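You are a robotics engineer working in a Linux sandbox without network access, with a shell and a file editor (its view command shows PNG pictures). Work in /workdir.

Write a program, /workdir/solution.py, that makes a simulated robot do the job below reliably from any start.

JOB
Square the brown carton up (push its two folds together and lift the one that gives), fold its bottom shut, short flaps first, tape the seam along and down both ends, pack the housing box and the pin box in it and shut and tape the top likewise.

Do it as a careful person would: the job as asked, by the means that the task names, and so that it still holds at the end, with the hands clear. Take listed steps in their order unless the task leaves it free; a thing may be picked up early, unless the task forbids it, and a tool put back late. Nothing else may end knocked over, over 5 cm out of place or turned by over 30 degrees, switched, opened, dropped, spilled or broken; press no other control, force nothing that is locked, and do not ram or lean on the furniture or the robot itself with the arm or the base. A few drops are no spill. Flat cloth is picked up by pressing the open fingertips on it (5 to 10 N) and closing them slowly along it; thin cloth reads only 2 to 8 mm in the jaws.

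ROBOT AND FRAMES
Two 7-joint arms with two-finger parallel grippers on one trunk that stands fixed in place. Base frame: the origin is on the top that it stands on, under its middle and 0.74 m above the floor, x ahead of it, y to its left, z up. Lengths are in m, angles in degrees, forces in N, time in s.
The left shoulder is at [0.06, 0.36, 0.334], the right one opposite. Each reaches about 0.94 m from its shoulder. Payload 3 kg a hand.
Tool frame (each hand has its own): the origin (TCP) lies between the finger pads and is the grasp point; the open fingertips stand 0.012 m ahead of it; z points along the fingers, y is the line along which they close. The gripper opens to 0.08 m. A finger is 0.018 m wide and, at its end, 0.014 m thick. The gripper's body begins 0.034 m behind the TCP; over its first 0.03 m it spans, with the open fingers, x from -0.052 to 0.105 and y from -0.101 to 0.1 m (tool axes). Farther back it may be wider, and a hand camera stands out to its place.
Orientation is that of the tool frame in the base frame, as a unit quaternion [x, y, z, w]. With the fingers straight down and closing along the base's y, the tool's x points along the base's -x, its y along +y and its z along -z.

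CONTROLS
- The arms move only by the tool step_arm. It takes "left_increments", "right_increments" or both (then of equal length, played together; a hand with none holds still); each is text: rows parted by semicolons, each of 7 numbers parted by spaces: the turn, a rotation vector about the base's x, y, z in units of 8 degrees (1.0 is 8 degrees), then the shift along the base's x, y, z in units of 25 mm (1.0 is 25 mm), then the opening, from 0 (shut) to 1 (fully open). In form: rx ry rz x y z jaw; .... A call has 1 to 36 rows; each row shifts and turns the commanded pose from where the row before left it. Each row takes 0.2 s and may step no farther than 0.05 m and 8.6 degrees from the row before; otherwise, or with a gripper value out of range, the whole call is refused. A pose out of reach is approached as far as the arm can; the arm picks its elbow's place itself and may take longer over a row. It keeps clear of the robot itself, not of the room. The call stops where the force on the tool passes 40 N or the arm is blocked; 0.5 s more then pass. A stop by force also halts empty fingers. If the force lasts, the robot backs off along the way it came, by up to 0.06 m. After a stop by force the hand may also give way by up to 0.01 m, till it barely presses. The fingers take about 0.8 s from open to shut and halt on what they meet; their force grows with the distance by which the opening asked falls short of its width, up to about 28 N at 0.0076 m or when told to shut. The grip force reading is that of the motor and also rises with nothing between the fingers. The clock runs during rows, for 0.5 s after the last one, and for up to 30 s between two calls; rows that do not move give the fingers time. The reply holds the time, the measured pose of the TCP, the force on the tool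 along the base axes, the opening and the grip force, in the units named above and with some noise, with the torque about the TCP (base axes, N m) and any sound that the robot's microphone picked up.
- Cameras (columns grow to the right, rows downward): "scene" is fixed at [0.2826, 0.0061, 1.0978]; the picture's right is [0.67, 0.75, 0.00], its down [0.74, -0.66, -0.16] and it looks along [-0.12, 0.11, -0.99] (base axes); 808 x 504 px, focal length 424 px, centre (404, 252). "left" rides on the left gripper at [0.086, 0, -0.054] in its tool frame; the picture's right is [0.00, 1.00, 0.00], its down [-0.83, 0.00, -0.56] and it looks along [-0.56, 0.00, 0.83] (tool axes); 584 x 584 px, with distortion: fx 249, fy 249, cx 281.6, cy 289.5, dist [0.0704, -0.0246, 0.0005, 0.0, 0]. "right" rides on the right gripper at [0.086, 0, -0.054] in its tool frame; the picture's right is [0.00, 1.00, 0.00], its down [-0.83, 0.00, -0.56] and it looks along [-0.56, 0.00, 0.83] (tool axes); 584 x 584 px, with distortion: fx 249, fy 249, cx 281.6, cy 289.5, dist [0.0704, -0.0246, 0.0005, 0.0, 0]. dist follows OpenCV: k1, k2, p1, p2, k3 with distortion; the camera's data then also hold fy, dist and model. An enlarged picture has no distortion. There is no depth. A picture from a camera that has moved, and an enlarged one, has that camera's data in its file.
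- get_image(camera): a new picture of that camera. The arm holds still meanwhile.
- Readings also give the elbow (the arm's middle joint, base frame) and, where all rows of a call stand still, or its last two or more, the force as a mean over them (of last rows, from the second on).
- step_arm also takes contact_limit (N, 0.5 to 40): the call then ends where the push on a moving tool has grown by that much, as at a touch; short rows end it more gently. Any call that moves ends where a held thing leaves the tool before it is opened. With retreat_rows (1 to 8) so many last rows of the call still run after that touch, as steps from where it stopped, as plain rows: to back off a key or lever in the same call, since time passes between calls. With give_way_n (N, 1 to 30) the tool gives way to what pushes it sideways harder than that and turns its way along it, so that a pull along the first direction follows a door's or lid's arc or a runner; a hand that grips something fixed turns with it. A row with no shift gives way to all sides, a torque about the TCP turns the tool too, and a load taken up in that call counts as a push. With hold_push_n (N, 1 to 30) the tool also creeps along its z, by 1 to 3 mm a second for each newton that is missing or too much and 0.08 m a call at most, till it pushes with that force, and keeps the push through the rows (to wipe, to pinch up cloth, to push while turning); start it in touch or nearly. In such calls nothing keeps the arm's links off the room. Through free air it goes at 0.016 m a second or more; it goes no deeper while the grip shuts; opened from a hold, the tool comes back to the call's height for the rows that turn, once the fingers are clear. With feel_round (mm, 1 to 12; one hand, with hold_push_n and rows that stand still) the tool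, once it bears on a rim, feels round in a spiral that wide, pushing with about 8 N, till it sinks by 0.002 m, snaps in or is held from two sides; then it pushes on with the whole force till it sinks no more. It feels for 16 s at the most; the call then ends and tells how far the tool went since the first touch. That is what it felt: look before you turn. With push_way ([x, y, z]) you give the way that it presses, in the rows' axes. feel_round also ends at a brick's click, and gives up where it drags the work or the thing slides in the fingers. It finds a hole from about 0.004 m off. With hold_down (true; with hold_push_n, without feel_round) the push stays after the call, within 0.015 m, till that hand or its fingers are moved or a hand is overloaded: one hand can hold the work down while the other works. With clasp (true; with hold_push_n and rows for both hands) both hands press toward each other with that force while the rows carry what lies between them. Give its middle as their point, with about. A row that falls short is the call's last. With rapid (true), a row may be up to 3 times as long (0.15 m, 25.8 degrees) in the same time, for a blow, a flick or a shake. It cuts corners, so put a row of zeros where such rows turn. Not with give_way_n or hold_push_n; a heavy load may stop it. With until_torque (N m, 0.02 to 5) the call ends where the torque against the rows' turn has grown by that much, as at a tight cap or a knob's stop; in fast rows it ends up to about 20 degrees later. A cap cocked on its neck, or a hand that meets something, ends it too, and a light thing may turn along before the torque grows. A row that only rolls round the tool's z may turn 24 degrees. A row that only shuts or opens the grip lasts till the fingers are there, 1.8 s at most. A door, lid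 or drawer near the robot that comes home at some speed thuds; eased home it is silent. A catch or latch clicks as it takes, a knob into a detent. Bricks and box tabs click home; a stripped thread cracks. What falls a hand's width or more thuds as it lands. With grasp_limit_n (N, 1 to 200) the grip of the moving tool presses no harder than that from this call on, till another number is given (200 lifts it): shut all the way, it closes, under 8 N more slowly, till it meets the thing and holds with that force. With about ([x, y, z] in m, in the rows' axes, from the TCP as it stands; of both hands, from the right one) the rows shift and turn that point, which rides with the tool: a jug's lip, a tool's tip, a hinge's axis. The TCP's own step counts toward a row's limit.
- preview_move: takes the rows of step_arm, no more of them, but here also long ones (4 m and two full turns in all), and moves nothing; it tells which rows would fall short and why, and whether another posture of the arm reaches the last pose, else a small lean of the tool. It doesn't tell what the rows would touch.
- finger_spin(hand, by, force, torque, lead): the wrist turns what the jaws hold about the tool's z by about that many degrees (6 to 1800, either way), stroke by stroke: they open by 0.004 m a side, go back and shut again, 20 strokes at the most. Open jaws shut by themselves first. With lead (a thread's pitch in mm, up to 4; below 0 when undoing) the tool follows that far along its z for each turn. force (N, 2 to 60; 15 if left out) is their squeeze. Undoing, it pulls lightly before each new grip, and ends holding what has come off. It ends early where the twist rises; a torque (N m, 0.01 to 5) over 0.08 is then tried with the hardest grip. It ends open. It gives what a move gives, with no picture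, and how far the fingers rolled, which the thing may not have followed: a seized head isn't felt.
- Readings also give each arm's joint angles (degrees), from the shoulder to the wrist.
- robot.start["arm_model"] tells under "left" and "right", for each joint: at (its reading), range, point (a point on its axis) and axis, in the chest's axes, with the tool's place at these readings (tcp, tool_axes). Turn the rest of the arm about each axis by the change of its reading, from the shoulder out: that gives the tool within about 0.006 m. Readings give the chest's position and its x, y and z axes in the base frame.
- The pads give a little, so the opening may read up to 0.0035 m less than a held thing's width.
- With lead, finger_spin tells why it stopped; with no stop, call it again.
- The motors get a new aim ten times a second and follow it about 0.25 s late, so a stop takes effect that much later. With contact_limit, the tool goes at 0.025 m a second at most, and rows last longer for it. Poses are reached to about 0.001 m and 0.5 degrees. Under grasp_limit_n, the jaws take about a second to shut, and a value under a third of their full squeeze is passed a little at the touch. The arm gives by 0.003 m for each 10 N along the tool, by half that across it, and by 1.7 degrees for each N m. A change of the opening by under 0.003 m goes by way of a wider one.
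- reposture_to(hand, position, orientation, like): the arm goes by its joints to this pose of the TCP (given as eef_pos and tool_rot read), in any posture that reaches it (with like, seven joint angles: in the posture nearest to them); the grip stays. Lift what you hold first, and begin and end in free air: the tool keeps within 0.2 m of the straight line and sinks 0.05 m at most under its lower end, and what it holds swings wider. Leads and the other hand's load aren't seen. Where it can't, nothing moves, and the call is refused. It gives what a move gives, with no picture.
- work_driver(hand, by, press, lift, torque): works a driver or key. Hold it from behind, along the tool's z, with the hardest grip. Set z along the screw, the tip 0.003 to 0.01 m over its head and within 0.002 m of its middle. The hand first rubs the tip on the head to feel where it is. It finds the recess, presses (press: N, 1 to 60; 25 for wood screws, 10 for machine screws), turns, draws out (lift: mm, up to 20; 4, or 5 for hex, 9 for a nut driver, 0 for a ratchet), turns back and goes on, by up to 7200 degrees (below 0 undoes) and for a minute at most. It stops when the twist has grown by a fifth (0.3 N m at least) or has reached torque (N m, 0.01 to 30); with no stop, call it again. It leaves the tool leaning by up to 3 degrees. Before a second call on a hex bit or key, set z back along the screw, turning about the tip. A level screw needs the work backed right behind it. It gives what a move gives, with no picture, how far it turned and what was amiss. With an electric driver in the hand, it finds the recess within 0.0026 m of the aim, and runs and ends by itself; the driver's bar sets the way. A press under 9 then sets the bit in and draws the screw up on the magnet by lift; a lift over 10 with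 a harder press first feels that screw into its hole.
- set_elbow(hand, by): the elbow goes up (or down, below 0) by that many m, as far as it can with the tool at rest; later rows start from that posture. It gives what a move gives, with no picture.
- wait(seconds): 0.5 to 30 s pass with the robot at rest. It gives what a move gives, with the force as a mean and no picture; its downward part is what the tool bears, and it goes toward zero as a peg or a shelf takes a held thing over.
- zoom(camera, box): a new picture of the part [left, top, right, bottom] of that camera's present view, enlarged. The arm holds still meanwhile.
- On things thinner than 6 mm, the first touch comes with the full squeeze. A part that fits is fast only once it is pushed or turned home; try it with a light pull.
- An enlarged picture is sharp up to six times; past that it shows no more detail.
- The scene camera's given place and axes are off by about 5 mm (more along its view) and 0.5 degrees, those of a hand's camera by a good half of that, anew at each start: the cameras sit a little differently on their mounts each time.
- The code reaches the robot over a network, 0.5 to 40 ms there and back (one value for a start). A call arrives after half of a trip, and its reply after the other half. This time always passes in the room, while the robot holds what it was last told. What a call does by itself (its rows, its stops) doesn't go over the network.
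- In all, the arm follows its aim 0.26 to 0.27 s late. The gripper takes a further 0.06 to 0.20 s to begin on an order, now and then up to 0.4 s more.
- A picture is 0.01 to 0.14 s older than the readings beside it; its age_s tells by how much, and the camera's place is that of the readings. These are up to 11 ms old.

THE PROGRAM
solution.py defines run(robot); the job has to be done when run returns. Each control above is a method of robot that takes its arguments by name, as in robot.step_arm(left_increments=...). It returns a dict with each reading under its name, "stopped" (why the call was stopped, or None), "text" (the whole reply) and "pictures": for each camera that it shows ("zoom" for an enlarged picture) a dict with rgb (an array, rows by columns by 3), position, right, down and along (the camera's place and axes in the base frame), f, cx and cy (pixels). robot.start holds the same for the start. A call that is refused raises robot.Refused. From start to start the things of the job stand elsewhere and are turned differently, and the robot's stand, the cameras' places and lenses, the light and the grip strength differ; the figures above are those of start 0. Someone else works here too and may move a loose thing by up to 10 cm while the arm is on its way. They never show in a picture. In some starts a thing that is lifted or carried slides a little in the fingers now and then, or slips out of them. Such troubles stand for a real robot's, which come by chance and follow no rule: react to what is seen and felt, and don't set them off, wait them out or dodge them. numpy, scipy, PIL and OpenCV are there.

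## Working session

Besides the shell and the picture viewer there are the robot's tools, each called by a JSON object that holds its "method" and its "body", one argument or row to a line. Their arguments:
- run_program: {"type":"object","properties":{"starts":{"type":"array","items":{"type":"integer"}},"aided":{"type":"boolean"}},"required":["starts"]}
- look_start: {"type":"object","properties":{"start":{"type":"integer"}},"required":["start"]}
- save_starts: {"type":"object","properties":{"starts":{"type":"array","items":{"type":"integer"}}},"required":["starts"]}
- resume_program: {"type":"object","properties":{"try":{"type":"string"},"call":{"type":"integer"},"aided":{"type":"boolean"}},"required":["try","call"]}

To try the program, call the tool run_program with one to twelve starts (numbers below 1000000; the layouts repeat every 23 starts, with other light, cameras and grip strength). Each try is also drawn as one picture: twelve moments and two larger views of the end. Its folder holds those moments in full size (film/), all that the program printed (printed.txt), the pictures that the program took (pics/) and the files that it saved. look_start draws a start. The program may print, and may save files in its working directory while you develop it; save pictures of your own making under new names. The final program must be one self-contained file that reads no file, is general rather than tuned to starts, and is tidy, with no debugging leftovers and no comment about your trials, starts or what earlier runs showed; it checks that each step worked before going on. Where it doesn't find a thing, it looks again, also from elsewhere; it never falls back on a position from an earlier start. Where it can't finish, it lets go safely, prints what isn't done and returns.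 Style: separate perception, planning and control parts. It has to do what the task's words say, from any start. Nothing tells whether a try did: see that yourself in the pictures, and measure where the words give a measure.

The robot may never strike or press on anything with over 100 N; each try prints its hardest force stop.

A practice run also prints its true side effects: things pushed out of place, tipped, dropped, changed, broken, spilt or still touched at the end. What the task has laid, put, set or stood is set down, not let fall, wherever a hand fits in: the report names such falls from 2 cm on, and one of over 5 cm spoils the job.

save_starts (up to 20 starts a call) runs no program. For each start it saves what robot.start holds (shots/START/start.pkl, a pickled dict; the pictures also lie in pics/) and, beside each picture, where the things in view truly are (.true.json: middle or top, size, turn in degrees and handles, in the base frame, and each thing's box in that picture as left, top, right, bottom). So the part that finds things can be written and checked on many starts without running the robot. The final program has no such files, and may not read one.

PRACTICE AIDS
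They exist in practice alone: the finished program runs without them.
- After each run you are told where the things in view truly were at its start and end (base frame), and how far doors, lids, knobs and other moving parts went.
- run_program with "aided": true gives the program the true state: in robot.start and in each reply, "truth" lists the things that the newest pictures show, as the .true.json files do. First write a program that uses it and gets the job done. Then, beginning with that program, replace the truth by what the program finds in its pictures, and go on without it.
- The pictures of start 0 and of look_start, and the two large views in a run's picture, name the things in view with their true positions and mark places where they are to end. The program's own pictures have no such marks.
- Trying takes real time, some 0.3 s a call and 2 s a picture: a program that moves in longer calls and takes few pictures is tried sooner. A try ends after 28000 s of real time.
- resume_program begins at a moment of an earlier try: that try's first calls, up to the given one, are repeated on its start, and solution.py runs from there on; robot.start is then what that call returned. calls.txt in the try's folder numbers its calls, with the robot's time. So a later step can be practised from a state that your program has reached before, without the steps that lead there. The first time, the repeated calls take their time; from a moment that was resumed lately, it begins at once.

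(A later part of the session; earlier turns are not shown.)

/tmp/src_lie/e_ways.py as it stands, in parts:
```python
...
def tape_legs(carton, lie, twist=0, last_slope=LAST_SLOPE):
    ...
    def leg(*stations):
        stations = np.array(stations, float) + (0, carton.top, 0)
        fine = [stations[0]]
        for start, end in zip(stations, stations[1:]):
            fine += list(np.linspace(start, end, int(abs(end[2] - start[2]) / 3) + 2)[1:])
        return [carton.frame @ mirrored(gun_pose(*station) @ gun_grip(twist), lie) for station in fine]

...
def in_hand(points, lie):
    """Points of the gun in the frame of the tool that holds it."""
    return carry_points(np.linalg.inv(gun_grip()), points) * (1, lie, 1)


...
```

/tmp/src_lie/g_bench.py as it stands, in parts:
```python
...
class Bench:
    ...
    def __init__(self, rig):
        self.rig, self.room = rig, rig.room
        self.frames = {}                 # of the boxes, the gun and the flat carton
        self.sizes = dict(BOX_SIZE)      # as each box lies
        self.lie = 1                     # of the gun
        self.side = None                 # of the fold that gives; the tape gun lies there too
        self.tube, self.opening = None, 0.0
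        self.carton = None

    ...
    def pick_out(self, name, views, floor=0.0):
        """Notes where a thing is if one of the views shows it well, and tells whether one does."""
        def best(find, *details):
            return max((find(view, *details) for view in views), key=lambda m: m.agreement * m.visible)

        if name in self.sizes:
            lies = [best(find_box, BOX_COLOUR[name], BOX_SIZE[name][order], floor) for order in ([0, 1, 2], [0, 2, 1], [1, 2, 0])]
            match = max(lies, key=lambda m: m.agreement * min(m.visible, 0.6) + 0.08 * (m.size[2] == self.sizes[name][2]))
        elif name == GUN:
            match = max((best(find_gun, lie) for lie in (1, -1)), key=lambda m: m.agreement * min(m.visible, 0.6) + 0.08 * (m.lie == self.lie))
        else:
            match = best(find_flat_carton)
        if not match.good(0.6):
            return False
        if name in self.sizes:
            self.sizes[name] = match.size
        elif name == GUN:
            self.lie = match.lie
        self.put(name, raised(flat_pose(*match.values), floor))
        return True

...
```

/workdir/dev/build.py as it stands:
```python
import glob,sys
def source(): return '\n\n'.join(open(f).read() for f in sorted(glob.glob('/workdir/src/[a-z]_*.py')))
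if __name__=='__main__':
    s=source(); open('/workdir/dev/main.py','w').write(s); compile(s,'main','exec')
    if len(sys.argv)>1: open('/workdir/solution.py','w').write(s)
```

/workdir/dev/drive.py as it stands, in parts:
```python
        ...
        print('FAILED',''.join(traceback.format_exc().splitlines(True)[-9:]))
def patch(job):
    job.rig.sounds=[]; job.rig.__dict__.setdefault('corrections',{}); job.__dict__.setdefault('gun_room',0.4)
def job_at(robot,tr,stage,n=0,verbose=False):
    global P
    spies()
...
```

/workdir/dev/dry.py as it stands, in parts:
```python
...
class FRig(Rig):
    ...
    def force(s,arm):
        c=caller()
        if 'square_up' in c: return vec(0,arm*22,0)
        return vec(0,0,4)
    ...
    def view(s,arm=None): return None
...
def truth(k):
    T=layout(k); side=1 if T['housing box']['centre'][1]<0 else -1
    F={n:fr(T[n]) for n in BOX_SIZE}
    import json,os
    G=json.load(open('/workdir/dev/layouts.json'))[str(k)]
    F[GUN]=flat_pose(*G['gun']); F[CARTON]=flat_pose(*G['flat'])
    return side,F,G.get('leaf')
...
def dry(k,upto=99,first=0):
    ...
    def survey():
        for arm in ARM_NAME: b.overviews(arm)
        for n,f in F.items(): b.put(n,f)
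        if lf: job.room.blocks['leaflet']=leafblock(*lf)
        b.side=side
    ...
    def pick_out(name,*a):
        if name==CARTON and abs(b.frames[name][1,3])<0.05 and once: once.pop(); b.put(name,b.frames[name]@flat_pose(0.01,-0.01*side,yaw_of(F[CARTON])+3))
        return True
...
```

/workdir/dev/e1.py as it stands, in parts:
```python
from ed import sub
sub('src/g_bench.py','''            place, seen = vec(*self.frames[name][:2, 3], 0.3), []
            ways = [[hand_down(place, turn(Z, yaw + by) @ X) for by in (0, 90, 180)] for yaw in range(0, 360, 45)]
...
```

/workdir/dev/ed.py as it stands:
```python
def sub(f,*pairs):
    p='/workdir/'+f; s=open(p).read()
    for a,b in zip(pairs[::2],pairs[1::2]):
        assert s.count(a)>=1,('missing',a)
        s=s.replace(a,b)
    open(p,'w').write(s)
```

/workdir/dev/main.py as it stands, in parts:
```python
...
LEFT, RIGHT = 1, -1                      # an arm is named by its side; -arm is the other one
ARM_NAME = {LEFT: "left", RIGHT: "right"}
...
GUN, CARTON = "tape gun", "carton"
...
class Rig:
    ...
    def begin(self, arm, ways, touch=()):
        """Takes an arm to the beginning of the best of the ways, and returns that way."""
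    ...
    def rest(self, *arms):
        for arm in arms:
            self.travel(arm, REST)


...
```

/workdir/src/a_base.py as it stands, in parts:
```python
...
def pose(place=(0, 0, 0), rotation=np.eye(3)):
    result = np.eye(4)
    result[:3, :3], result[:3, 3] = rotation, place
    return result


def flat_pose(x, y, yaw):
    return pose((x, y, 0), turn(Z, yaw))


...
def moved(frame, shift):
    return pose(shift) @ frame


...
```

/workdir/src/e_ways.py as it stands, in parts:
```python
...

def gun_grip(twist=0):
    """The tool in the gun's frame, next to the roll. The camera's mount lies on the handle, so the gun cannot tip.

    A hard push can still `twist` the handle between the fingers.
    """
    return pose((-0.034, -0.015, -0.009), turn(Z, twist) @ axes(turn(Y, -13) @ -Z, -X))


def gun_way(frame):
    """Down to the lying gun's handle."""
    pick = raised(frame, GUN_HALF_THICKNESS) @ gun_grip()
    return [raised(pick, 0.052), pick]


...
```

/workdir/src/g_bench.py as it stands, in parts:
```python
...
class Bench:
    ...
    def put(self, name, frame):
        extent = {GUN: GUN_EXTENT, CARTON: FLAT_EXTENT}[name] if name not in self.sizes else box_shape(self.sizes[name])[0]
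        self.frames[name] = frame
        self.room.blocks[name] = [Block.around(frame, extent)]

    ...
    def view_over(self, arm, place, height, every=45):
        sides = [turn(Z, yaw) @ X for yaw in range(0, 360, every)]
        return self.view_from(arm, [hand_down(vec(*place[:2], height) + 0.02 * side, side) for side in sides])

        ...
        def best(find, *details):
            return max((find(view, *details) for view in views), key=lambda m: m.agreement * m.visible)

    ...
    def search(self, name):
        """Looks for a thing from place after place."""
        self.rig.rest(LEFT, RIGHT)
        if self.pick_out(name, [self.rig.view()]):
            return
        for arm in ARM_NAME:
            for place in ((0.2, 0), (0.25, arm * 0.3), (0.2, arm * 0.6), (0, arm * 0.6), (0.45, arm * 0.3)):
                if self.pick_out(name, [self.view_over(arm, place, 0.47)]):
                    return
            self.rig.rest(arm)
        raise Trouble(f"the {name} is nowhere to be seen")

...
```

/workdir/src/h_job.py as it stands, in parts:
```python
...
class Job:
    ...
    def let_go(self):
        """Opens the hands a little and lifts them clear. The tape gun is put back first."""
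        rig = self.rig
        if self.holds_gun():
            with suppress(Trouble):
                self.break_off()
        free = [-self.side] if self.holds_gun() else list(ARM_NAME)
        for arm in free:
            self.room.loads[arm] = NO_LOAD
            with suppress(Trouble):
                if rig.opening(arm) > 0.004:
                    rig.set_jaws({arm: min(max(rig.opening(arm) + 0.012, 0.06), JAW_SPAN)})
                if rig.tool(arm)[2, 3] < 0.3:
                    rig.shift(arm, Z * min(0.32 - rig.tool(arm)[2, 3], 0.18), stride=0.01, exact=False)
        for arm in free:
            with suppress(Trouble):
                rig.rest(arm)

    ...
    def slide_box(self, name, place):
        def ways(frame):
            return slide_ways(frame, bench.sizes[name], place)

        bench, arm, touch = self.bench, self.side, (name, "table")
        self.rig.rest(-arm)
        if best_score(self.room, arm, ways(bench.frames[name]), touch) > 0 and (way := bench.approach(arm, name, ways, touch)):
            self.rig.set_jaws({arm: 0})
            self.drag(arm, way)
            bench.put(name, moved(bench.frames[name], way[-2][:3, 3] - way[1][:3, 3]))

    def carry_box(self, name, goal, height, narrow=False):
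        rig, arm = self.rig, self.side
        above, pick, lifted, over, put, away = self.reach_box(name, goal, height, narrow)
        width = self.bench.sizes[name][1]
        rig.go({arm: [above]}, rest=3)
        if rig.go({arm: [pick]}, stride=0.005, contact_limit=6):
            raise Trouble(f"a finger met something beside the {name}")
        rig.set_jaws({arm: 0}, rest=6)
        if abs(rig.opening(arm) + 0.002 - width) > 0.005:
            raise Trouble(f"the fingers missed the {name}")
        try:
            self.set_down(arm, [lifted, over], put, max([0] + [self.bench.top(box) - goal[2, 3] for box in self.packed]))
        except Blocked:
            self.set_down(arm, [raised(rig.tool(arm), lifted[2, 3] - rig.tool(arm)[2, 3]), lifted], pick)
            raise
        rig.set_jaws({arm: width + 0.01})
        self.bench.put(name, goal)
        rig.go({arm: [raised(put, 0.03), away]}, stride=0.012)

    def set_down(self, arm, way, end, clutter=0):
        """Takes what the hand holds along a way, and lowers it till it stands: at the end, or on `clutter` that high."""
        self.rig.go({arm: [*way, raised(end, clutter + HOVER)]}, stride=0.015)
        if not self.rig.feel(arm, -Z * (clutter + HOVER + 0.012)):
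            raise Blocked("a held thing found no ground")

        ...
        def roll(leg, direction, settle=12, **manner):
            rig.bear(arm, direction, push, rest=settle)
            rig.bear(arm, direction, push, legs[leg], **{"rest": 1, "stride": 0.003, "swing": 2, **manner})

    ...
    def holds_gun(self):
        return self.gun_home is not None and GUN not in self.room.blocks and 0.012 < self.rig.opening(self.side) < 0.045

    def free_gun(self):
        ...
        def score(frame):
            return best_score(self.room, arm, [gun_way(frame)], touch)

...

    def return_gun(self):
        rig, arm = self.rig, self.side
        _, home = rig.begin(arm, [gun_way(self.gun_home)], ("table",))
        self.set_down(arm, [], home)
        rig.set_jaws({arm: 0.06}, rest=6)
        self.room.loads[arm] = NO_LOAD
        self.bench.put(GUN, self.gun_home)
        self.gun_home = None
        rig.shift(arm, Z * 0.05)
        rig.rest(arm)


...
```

```bash
cd /workdir && cp /tmp/src_lie/*.py src/ && python3 - <<'E'
import sys; sys.path.insert(0,'dev')
from ed import sub
sub('dev/dry.py',"F[GUN]=flat_pose(*G['gun']);","F[GUN]=flat_pose(*G['gun'])@pose((0,-0.015,0));","        for n,f in F.items(): b.put(n,f)","        import os; b.lie=int(os.environ.get('LIE',1))\n        for n,f in F.items(): b.put(n,f)")
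sub('src/g_bench.py',
'''        """Looks for a thing from place after place."""
        self.rig.rest(LEFT, RIGHT)
        if self.pick_out(name, [self.rig.view()]):
            return
        for arm in ARM_NAME:
            for place in ((0.2, 0), (0.25, arm * 0.3), (0.2, arm * 0.6), (0, arm * 0.6), (0.45, arm * 0.3)):
                if self.pick_out(name, [self.view_over(arm, place, 0.47)]):
                    return
            self.rig.rest(arm)
''','''        """Looks for a thing from place after place. A hand that holds something down stays there."""
        free = [arm for arm in ARM_NAME if self.rig.force(arm)[2] < 5]
        self.rig.rest(*free)
        if self.pick_out(name, [self.rig.view()]):
            return
        for arm in free:
            for place in ((0.2, 0), (0.25, arm * 0.3), (0.2, arm * 0.6), (0, arm * 0.6), (0.45, arm * 0.3), (0.4, arm * 0.6)):
                with suppress(Blocked):
                    if self.pick_out(name, [self.view_over(arm, place, 0.47)]):
                        return
            self.rig.rest(arm)
''',
'''        self.lie = 1                     # of the gun
''','''        self.lie = 1                     # of the gun
        self.gun_fell = False            # since then, it may lie on either side
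''',
'''            match = max((best(find_gun, lie) for lie in (1, -1)), key=lambda m: m.agreement * min(m.visible, 0.6) + 0.08 * (m.lie == self.lie))
''','''            match = max((best(find_gun, lie) for lie in ((1, -1) if self.gun_fell else (1,))), key=lambda m: m.agreement * m.visible)
''')
sub('src/e_ways.py',
'''def gun_grip(twist=0):
    """The tool in the gun's frame, next to the roll. The camera's mount lies on the handle, so the gun cannot tip.

    A hard push can still `twist` the handle between the fingers.
    """
    return pose((-0.034, 0, -0.009),''','''def gun_grip(lie, twist=0):
    """The tool in the gun's frame, next to the roll or the plate. The camera's mount lies on the handle, so the gun cannot tip.

    A hard push can still `twist` the handle between the fingers.
    """
    return pose((-0.034 if lie > 0 else -0.054, 0, -0.009),''',
'def gun_way(frame):','def gun_way(frame, lie):',
'@ gun_grip()\n','@ gun_grip(lie)\n',
'gun_grip(twist), lie)','gun_grip(lie, twist), lie)',
'np.linalg.inv(gun_grip()), points)','np.linalg.inv(gun_grip(lie)), points)')
sub('src/h_job.py',
'[gun_way(frame)]','[gun_way(frame, self.lie)]',
'''        rig, arm = self.rig, self.side
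        _, home = rig.begin(arm, [gun_way(self.gun_home)], ("table",))
        self.set_down(arm, [], home)
''','''        """Lays the gun in its place. If it may be `hanging` from the fingers, its nose is trailed out on the table."""
        rig, arm = self.rig, self.side
        above, home = gun_way(self.gun_home, self.lie)
        ways = [[moved(above, self.gun_home[:3, 0] * ahead + Z * 0.22), above, home] for ahead in (0.08, 0.04)] if hanging else [[above, home]]
        self.set_down(arm, rig.begin(arm, ways, ("table",))[1:-1], home, 0.03 * hanging)
''',
'def return_gun(self):','def return_gun(self, hanging=False):',
'''        rig.rest(-arm)
        self.return_gun()
''','''        rig.rest(-arm)
        self.return_gun(hanging=True)
''',
'''        rig = self.rig
        if self.holds_gun():
            with suppress(Trouble):
''','''        rig = self.rig
        self.bench.gun_fell |= self.gun_home is not None
        if self.holds_gun():
            with suppress(Trouble):
''')
sub('dev/drive.py',"def patch(job):\n","def patch(job):\n    b=job.bench\n    if 'lie' not in b.__dict__: b.lie=1; b.gun_fell=False; b.frames[GUN]=b.frames[GUN]@pose((0,-0.015,0))\n")
E
python3 dev/build.py; grep -n "gun_way\|gun_grip" src/*.py | cut -c1-140; sed -n '/def tape(self)/,/def bring_to/p' src/h_job.py; n=$(grep -n "in the way of another" runs/109_start171/log.txt | head -1 | cut -d: -f1); sed -n "$((n-7)),$((n+5))p" runs/109_start171/log.txt | sed 's/ q\[[^]]*\]//; s/the force on the tool changed by as much.*/TOUCH/' | cut -c1-290
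```

```text
src/e_ways.py:160:def gun_grip(lie, twist=0):
src/e_ways.py:168:def gun_way(frame, lie):
src/e_ways.py:170:    pick = raised(frame, GUN_HALF_THICKNESS) @ gun_grip(lie)
src/e_ways.py:187:        return [carton.frame @ mirrored(gun_pose(*station) @ gun_grip(lie, twist), lie) for station in fine]
src/e_ways.py:206:    return carry_points(np.linalg.inv(gun_grip(lie)), points) * (1, lie, 1)
src/h_job.py:566:            return best_score(self.room, arm, [gun_way(frame, self.lie)], touch)
src/h_job.py:590:        above, pick = rig.begin(arm, [gun_way(frame, self.lie)], (GUN, "table"))
src/h_job.py:609:        above, home = gun_way(self.gun_home, self.lie)
    def tape(self):
        if self.gun_home is not None:
            self.take_gun()
            self.return_gun()
        self.bench.find_carton(LONG_FLAPS)
        least = min(self.carton.bends[flap] for flap in LONG_FLAPS)
        if least > 80 and self.bench.taped():
            return
        if least < FOLDED:
            self.fold_long_flaps()
        plan = self.bring_to_tape()
        self.hold_shut(plan.holder)
        self.take_gun()
        if plan.lie != self.lie:
            raise Trouble("the tape gun lies on its other side")
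        self.run_tape(plan)
        self.return_gun()
        if not self.bench.taped():
            raise Trouble("the tape does not lie along the seam and down both ends")

    def bring_to_tape(self):
== 10 fold the top's long flaps call 570 t 1218
   [575|pic48] fit_carton [0.2, 0.001, 1.553, 1.679, 94.847, 94.65, -1.119, -1.994] a0.96 v1.00 | :[0.287, 0.006, 0.052],-89.0 fB:90 fT:-0 inside:[0.201, 0.004, 0.008],-89.0 kB:90 kT:-1 kW:92 lB:91 lT:95 lW:88 rB:91 rT:95 rW:88
   [580] l p[0.2941, -0.0331, 0.2314] F[0.6, -0.2, -0.5] o0.0 T-0.03 M[-0.3, 0.2, -0.3] g27 
   [581] l p[0.2935, -0.0335, 0.2064] F[-0.7, 0.1, -0.6] o0.0 T0.01 g27 
   [582] l p[0.294, -0.0337, 0.2011] F[0.2, -0.9, 0.5] o0.0 T0.01 g28 {'contact_limit': 2} stopped in row 7 (left hand): TOUCH
   [583] l p[0.2944, -0.0338, 0.2009] F[0.3, 1.9, 7.3] o0.0 T0.05 g27 
   [584] l p[0.2703, -0.0345, 0.1994] F[0.9, 0.0, -0.5] o0.0 T0.03 g27 {'contact_limit': 25} stopped in row 9 (left hand): TOUCH
While trying to fold the top's long flaps: a flap is in the way of another.
   [585] l p[0.27, -0.0349, 0.3211] F[0.1, -0.1, 0.2] o0.0 T-0.03 g27 
   [586] r p[0.4113, -0.36, 0.7899] F[-0.5, 0.1, 0.4] o0.0799 M[0.0, -0.1, -0.2] 
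   [593|pic49] fit_carton [0.199, 0.001, 1.277, 1.959, 75.0, 73.659, -0.48, -1.612] a0.99 v1.00 | :[0.287, 0.005, 0.052],-89.0 fB:90 fT:0 inside:[0.2, 0.004, 0.008],-89.0 kB:90 kT:-1 kW:92 lB:91 lT:95 lW:88 rB:91 rT:95 rW:88
   [593] plan left 0.49 [63, 4, 14, 135, -1, 41, -99]
   [596] l p[0.1761, -0.1318, 0.2017] F[-0.3, -0.2, 0.1] o0.07 M[0.1, -0.2, -0.1] 
```

```bash
cd /workdir; ls; wc -l src/*.py; diff -rq src src_ctx19b
```

```text
dev
pics
runs
shots
solution.py
src
src_ctx10
src_ctx11
src_ctx13
src_ctx14
src_ctx15
src_ctx16
src_ctx17
src_ctx18
src_ctx19a
src_ctx19b
src_ctx8
src_ctx9
start0
view
   252 src/a_base.py
    98 src/b_shapes.py
   319 src/c_see.py
   183 src/d_plan.py
   251 src/e_ways.py
   154 src/f_control.py
   197 src/g_bench.py
   621 src/h_job.py
  2075 total
Files src/b_shapes.py and src_ctx19b/b_shapes.py differ
Files src/c_see.py and src_ctx19b/c_see.py differ
Files src/e_ways.py and src_ctx19b/e_ways.py differ
Files src/g_bench.py and src_ctx19b/g_bench.py differ
Files src/h_job.py and src_ctx19b/h_job.py differ
```

```bash
cd /workdir; diff -r src_ctx19b src; cat dev/d2.sh
```

```text
diff -r src_ctx19b/b_shapes.py src/b_shapes.py
20c20,21
< # The gun's frame: x toward its nose, z up as it lies, the origin at half its thickness.
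---
> # The gun's frame: x along the handle's middle toward the nose, z up as it lies, the origin at half its thickness.
> # The gun has its roll on the left (lie +1). Where it has fallen on its other side (lie -1), all is mirrored.
22,25c23,26
< ROLLER, ROLLER_RADIUS = vec(0.1415, -0.049, 0), 0.012
< ROLL, ROLL_RADIUS = vec(0.0375, 0.011, 0), 0.0535
< HANDLE = cuboid((-0.152, -0.026, -0.015), (-0.018, -0.004, 0.015))
< GUN_SPHERES = np.array([[x, -0.015, 0, 0.02] for x in (-0.135, -0.1, -0.07)]
---
> ROLLER, ROLLER_RADIUS = vec(0.1415, -0.034, 0), 0.012
> ROLL, ROLL_RADIUS = vec(0.0375, 0.026, 0), 0.0535
> HANDLE = cuboid((-0.152, -0.011, -0.015), (-0.018, 0.011, 0.015))
> GUN_SPHERES = np.array([[x, 0, 0, 0.02] for x in (-0.135, -0.1, -0.07)]
27c28
<                        + [[0.1, -0.03, 0, 0.03], [*ROLLER, 0.025]])
---
>                        + [[0.1, -0.015, 0, 0.03], [*ROLLER, 0.025]])
93,95c94,98
< def gun_shape():
<     rim = [ROLL + ROLL_RADIUS * vec(cos(a), sin(a), 0) + Z * z for a in range(0, 360, 15) for z in (-0.024, 0.024)]
<     return [HANDLE, np.array(rim)]
---
> def gun_shape(lie):
>     """What has colour of the gun. On its other side, a steel plate hides more than half of the roll."""
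>     angles = range(0, 360, 15) if lie > 0 else range(0, 166, 15)
>     rim = [ROLL + ROLL_RADIUS * vec(cos(a), sin(a), 0) + Z * z for a in angles for z in (-0.024, 0.024)]
>     return [HANDLE, np.array(rim) * (1, lie, 1)]
diff -r src_ctx19b/c_see.py src/c_see.py
129a130
>     lie: int = 1                         # of the gun
185,186c186,190
< def find_gun(view):
<     """Takes each red patch for the roll's hub and swings the handle round it."""
---
> def find_gun(view, lie):
>     """Takes each red patch for the roll's hub and swings the handle round it. On the other side, takes it for the handle."""
>     def about(spot, place, yaw):
>         return vec(*(place[:2] - (turn(Z, yaw) @ spot)[:2]), yaw)
> 
189,191c193,197
<     for patch in view.patches("red", 2 * GUN_HALF_THICKNESS, 0.0015)[:4]:
<         hub = rectangle_of(patch)[:2]
<         trials = [vec(*(hub - (turn(Z, yaw) @ ROLL)[:2]), yaw) for yaw in range(0, 360, 4)]
---
>     for patch in map(rectangle_of, view.patches("red", 2 * GUN_HALF_THICKNESS, 0.0015)[:4]):
>         if lie < 0:
>             guesses += [about(HANDLE.mean(0), patch, patch[2] + by) for by in (0, 180)]
>             continue
>         trials = [about(ROLL, patch, yaw) for yaw in range(0, 360, 4)]
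195c201
<     return fit_on_table(view, "gun", gun_shape(), guesses, GUN_HALF_THICKNESS)
---
>     return replace(fit_on_table(view, "gun", gun_shape(lie), guesses, GUN_HALF_THICKNESS), lie=lie)
diff -r src_ctx19b/e_ways.py src/e_ways.py
138c138
< def hold_ways(carton):
---
> def hold_ways(carton, lie):
147c147,148
<         way = [carton.frame @ press_pose(0, y, carton.top + height, skew + camera, lean, turn(Z, skew) @ Y) for skew, height in skews]
---
>         way = [carton.frame @ mirrored(press_pose(0, y, carton.top + height, skew + camera, lean, turn(Z, skew) @ Y), lie)
>                for skew, height in skews]
152c153
< def backstop_ways(carton):
---
> def backstop_ways(carton, lie):
154c155
<     presses = [carton.frame @ press_pose(x, y, carton.top, yaw, lean, -X) for x, y in ((-0.04, 0.04), (-0.015, 0.07))
---
>     presses = [carton.frame @ mirrored(press_pose(x, y, carton.top, yaw, lean, -X), lie) for x, y in ((-0.04, 0.04), (-0.015, 0.07))
156c157
<     return [[moved(press, start), press] for press in presses for start in ((0, 0, 0.2), (-0.035, 0, 0.2), (0, -0.05, 0.2))]
---
>     return [[moved(press, start), press] for press in presses for start in ((0, 0, 0.2), (-0.035, 0, 0.2), (0, -0.05 * lie, 0.2))]
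159,160c160,161
< def gun_grip(twist=0):
<     """The tool in the gun's frame, next to the roll. The camera's mount lies on the handle, so the gun cannot tip.
---
> def gun_grip(lie, twist=0):
>     """The tool in the gun's frame, next to the roll or the plate. The camera's mount lies on the handle, so the gun cannot tip.
164c165
<     return pose((-0.034, -0.015, -0.009), turn(Z, twist) @ axes(turn(Y, -13) @ -Z, -X))
---
>     return pose((-0.034 if lie > 0 else -0.054, 0, -0.009), turn(Z, twist) @ axes(turn(Y, -13) @ -Z, -X))
167c168
< def gun_way(frame):
---
> def gun_way(frame, lie):
169c170
<     pick = raised(frame, GUN_HALF_THICKNESS) @ gun_grip()
---
>     pick = raised(frame, GUN_HALF_THICKNESS) @ gun_grip(lie)
179,180c180,181
< def tape_legs(carton, grip, last_slope=LAST_SLOPE):
<     """The tool's way for each leg of a run of tape, from the +y end to the -y end."""
---
> def tape_legs(carton, lie, twist=0, last_slope=LAST_SLOPE):
>     """The tool's way for each leg of a run of tape, which begins at the end that `lie` names."""
186c187
<         return [carton.frame @ gun_pose(*station) @ grip for station in fine]
---
>         return [carton.frame @ mirrored(gun_pose(*station) @ gun_grip(lie, twist), lie) for station in fine]
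203,204c204,210
< def gun_load(grip):
<     return np.c_[carry_points(np.linalg.inv(grip), GUN_SPHERES[:, :3]), GUN_SPHERES[:, 3]]
---
> def in_hand(points, lie):
>     """Points of the gun in the frame of the tool that holds it."""
>     return carry_points(np.linalg.inv(gun_grip(lie)), points) * (1, lie, 1)
> 
> 
> def gun_load(lie):
>     return np.c_[in_hand(GUN_SPHERES[:, :3], lie), GUN_SPHERES[:, 3]]
208a215
>     lie: int
219c226
< def plan_taping(room, arm, carton, grip):
---
> def plan_taping(room, arm, carton, lie):
221,222c228,229
<     legs = tape_legs(carton, grip)
<     room = Room({**room.joints, -arm: REST}, {arm: gun_load(grip), -arm: NO_LOAD},
---
>     legs = tape_legs(carton, lie)
>     room = Room({**room.joints, -arm: REST}, {arm: gun_load(lie), -arm: NO_LOAD},
232c239
<                           for ways in (hold_ways(carton), backstop_ways(carton)))
---
>                           for ways in (hold_ways(carton, lie), backstop_ways(carton, lie)))
242c249
<     plans = [TapePlan(gun, beside(holders, gun.path[:locked + 3]), beside(backstops, gun.path[at_end:]))
---
>     plans = [TapePlan(lie, gun, beside(holders, gun.path[:locked + 3]), beside(backstops, gun.path[at_end:]))
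diff -r src_ctx19b/g_bench.py src/g_bench.py
5c5
< GUN_EXTENT = cuboid((-0.154, -0.063, 0), (0.154, 0.063, 2 * GUN_HALF_THICKNESS))
---
> GUN_EXTENT = cuboid((-0.154, -0.048, 0), (0.154, 0.078, 2 * GUN_HALF_THICKNESS))
16a17,18
>         self.lie = 1                     # of the gun
>         self.gun_fell = False            # since then, it may lie on either side
22c24,25
<         extent = {GUN: GUN_EXTENT, CARTON: FLAT_EXTENT}[name] if name not in self.sizes else box_shape(self.sizes[name])[0]
---
>         extents = {GUN: GUN_EXTENT * (1, self.lie, 1), CARTON: FLAT_EXTENT}
>         extent = extents[name] if name in extents else box_shape(self.sizes[name])[0]
56a60,61
>         elif name == GUN:
>             match = max((best(find_gun, lie) for lie in ((1, -1) if self.gun_fell else (1,))), key=lambda m: m.agreement * m.visible)
58c63
<             match = best(find_gun if name == GUN else find_flat_carton)
---
>             match = best(find_flat_carton)
62a68,69
>         elif name == GUN:
>             self.lie = match.lie
67,68c74,76
<         """Looks for a thing from place after place."""
<         self.rig.rest(LEFT, RIGHT)
---
>         """Looks for a thing from place after place. A hand that holds something down stays there."""
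>         free = [arm for arm in ARM_NAME if self.rig.force(arm)[2] < 5]
>         self.rig.rest(*free)
71,74c79,83
<         for arm in ARM_NAME:
<             for place in ((0.2, 0), (0.25, arm * 0.3), (0.2, arm * 0.6), (0, arm * 0.6), (0.45, arm * 0.3)):
<                 if self.pick_out(name, [self.view_over(arm, place, 0.47)]):
<                     return
---
>         for arm in free:
>             for place in ((0.2, 0), (0.25, arm * 0.3), (0.2, arm * 0.6), (0, arm * 0.6), (0.45, arm * 0.3), (0.4, arm * 0.6)):
>                 with suppress(Blocked):
>                     if self.pick_out(name, [self.view_over(arm, place, 0.47)]):
>                         return
diff -r src_ctx19b/h_job.py src/h_job.py
31a32,35
>     @property
>     def lie(self):
>         return self.bench.lie
> 
66a71
>         self.bench.gun_fell |= self.gun_home is not None
417a423,424
>         if plan.lie != self.lie:
>             raise Trouble("the tape gun lies on its other side")
426c433
<             plans = [plan_taping(self.room, self.side, replace(place, yaw=place.yaw + by), gun_grip()) for by in (-1.2, 1.2)]
---
>             plans = [plan_taping(self.room, self.side, replace(place, yaw=place.yaw + by), self.lie) for by in (-1.2, 1.2)]
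430c437
<         goal = max((replace(self.carton, x=x, y=y * self.side, yaw=yaw, shear=0) for x, y, yaw in TAPING_PLACES), key=rating)
---
>         goal = max((replace(self.carton, x=x, y=y * self.side, yaw=yaw * self.lie, shear=0) for x, y, yaw in TAPING_PLACES), key=rating)
433c440
<             plan = plan_taping(self.room, self.side, self.carton, gun_grip())
---
>             plan = plan_taping(self.room, self.side, self.carton, self.lie)
469c476
<         legs, along = tape_legs(self.carton, gun_grip()), self.carton.frame[:3, 1]
---
>         legs, along = tape_legs(self.carton, self.lie), self.lie * self.carton.frame[:3, 1]
513c520
<         rig, arm, along = self.rig, self.side, self.carton.frame[:3, 1]
---
>         rig, arm, along = self.rig, self.side, self.lie * self.carton.frame[:3, 1]
515,516c522,523
<                       if rig.onward(arm, [tape_legs(self.carton, gun_grip(twist + 1))["down"]], (CARTON,))), 4)
<         runs = [tape_legs(self.carton, gun_grip(twist), LAST_SLOPE - max(twist - spare, 0)) for twist in range(19)]
---
>                       if rig.onward(arm, [tape_legs(self.carton, self.lie, twist + 1)["down"]], (CARTON,))), 4)
>         runs = [tape_legs(self.carton, self.lie, twist, LAST_SLOPE - max(twist - spare, 0)) for twist in range(19)]
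537c544
<         roller = carry_points(np.linalg.inv(carton.frame) @ rig.tool(arm) @ np.linalg.inv(gun_grip()), ROLLER)
---
>         roller = carry_points(np.linalg.inv(carton.frame) @ rig.tool(arm), in_hand(ROLLER, self.lie))
544c551
<                     self.back_up(rig.begin(-arm, backstop_ways(carton) + hold_ways(carton), (CARTON,)))
---
>                     self.back_up(rig.begin(-arm, backstop_ways(carton, self.lie) + hold_ways(carton, self.lie), (CARTON,)))
551c558
<         self.return_gun()
---
>         self.return_gun(hanging=True)
559c566
<             return best_score(self.room, arm, [gun_way(frame)], touch)
---
>             return best_score(self.room, arm, [gun_way(frame, self.lie)], touch)
571c578,579
<             presses = [press_pose(*ROLL[:2], 2 * GUN_HALF_THICKNESS, yaw, lean, X) for yaw in (0, 90, 180) for lean in (15, 35)]
---
>             presses = [press_pose(ROLL[0], ROLL[1] * self.lie, 2 * GUN_HALF_THICKNESS, yaw, lean, X)
>                        for yaw in (0, 90, 180) for lean in (15, 35)]
582c590
<         above, pick = rig.begin(arm, [gun_way(frame)], (GUN, "table"))
---
>         above, pick = rig.begin(arm, [gun_way(frame, self.lie)], (GUN, "table"))
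595c603
<         self.room.loads[arm] = gun_load(gun_grip())
---
>         self.room.loads[arm] = gun_load(self.lie)
598c606,607
<     def return_gun(self):
---
>     def return_gun(self, hanging=False):
>         """Lays the gun in its place. If it may be `hanging` from the fingers, its nose is trailed out on the table."""
600,601c609,611
<         _, home = rig.begin(arm, [gun_way(self.gun_home)], ("table",))
<         self.set_down(arm, [], home)
---
>         above, home = gun_way(self.gun_home, self.lie)
>         ways = [[moved(above, self.gun_home[:3, 0] * ahead + Z * 0.22), above, home] for ahead in (0.08, 0.04)] if hanging else [[above, home]]
>         self.set_down(arm, rig.begin(arm, ways, ("table",))[1:-1], home, 0.03 * hanging)
cd /workdir; python3 dev/build.py; cd dev; export OMP_NUM_THREADS=1 OPENBLAS_NUM_THREADS=1
(python3 dry.py $1 $3 > /tmp/a.txt 2>&1 & python3 dry.py $2 $3 > /tmp/b.txt 2>&1; wait); cat /tmp/a.txt /tmp/b.txt
```

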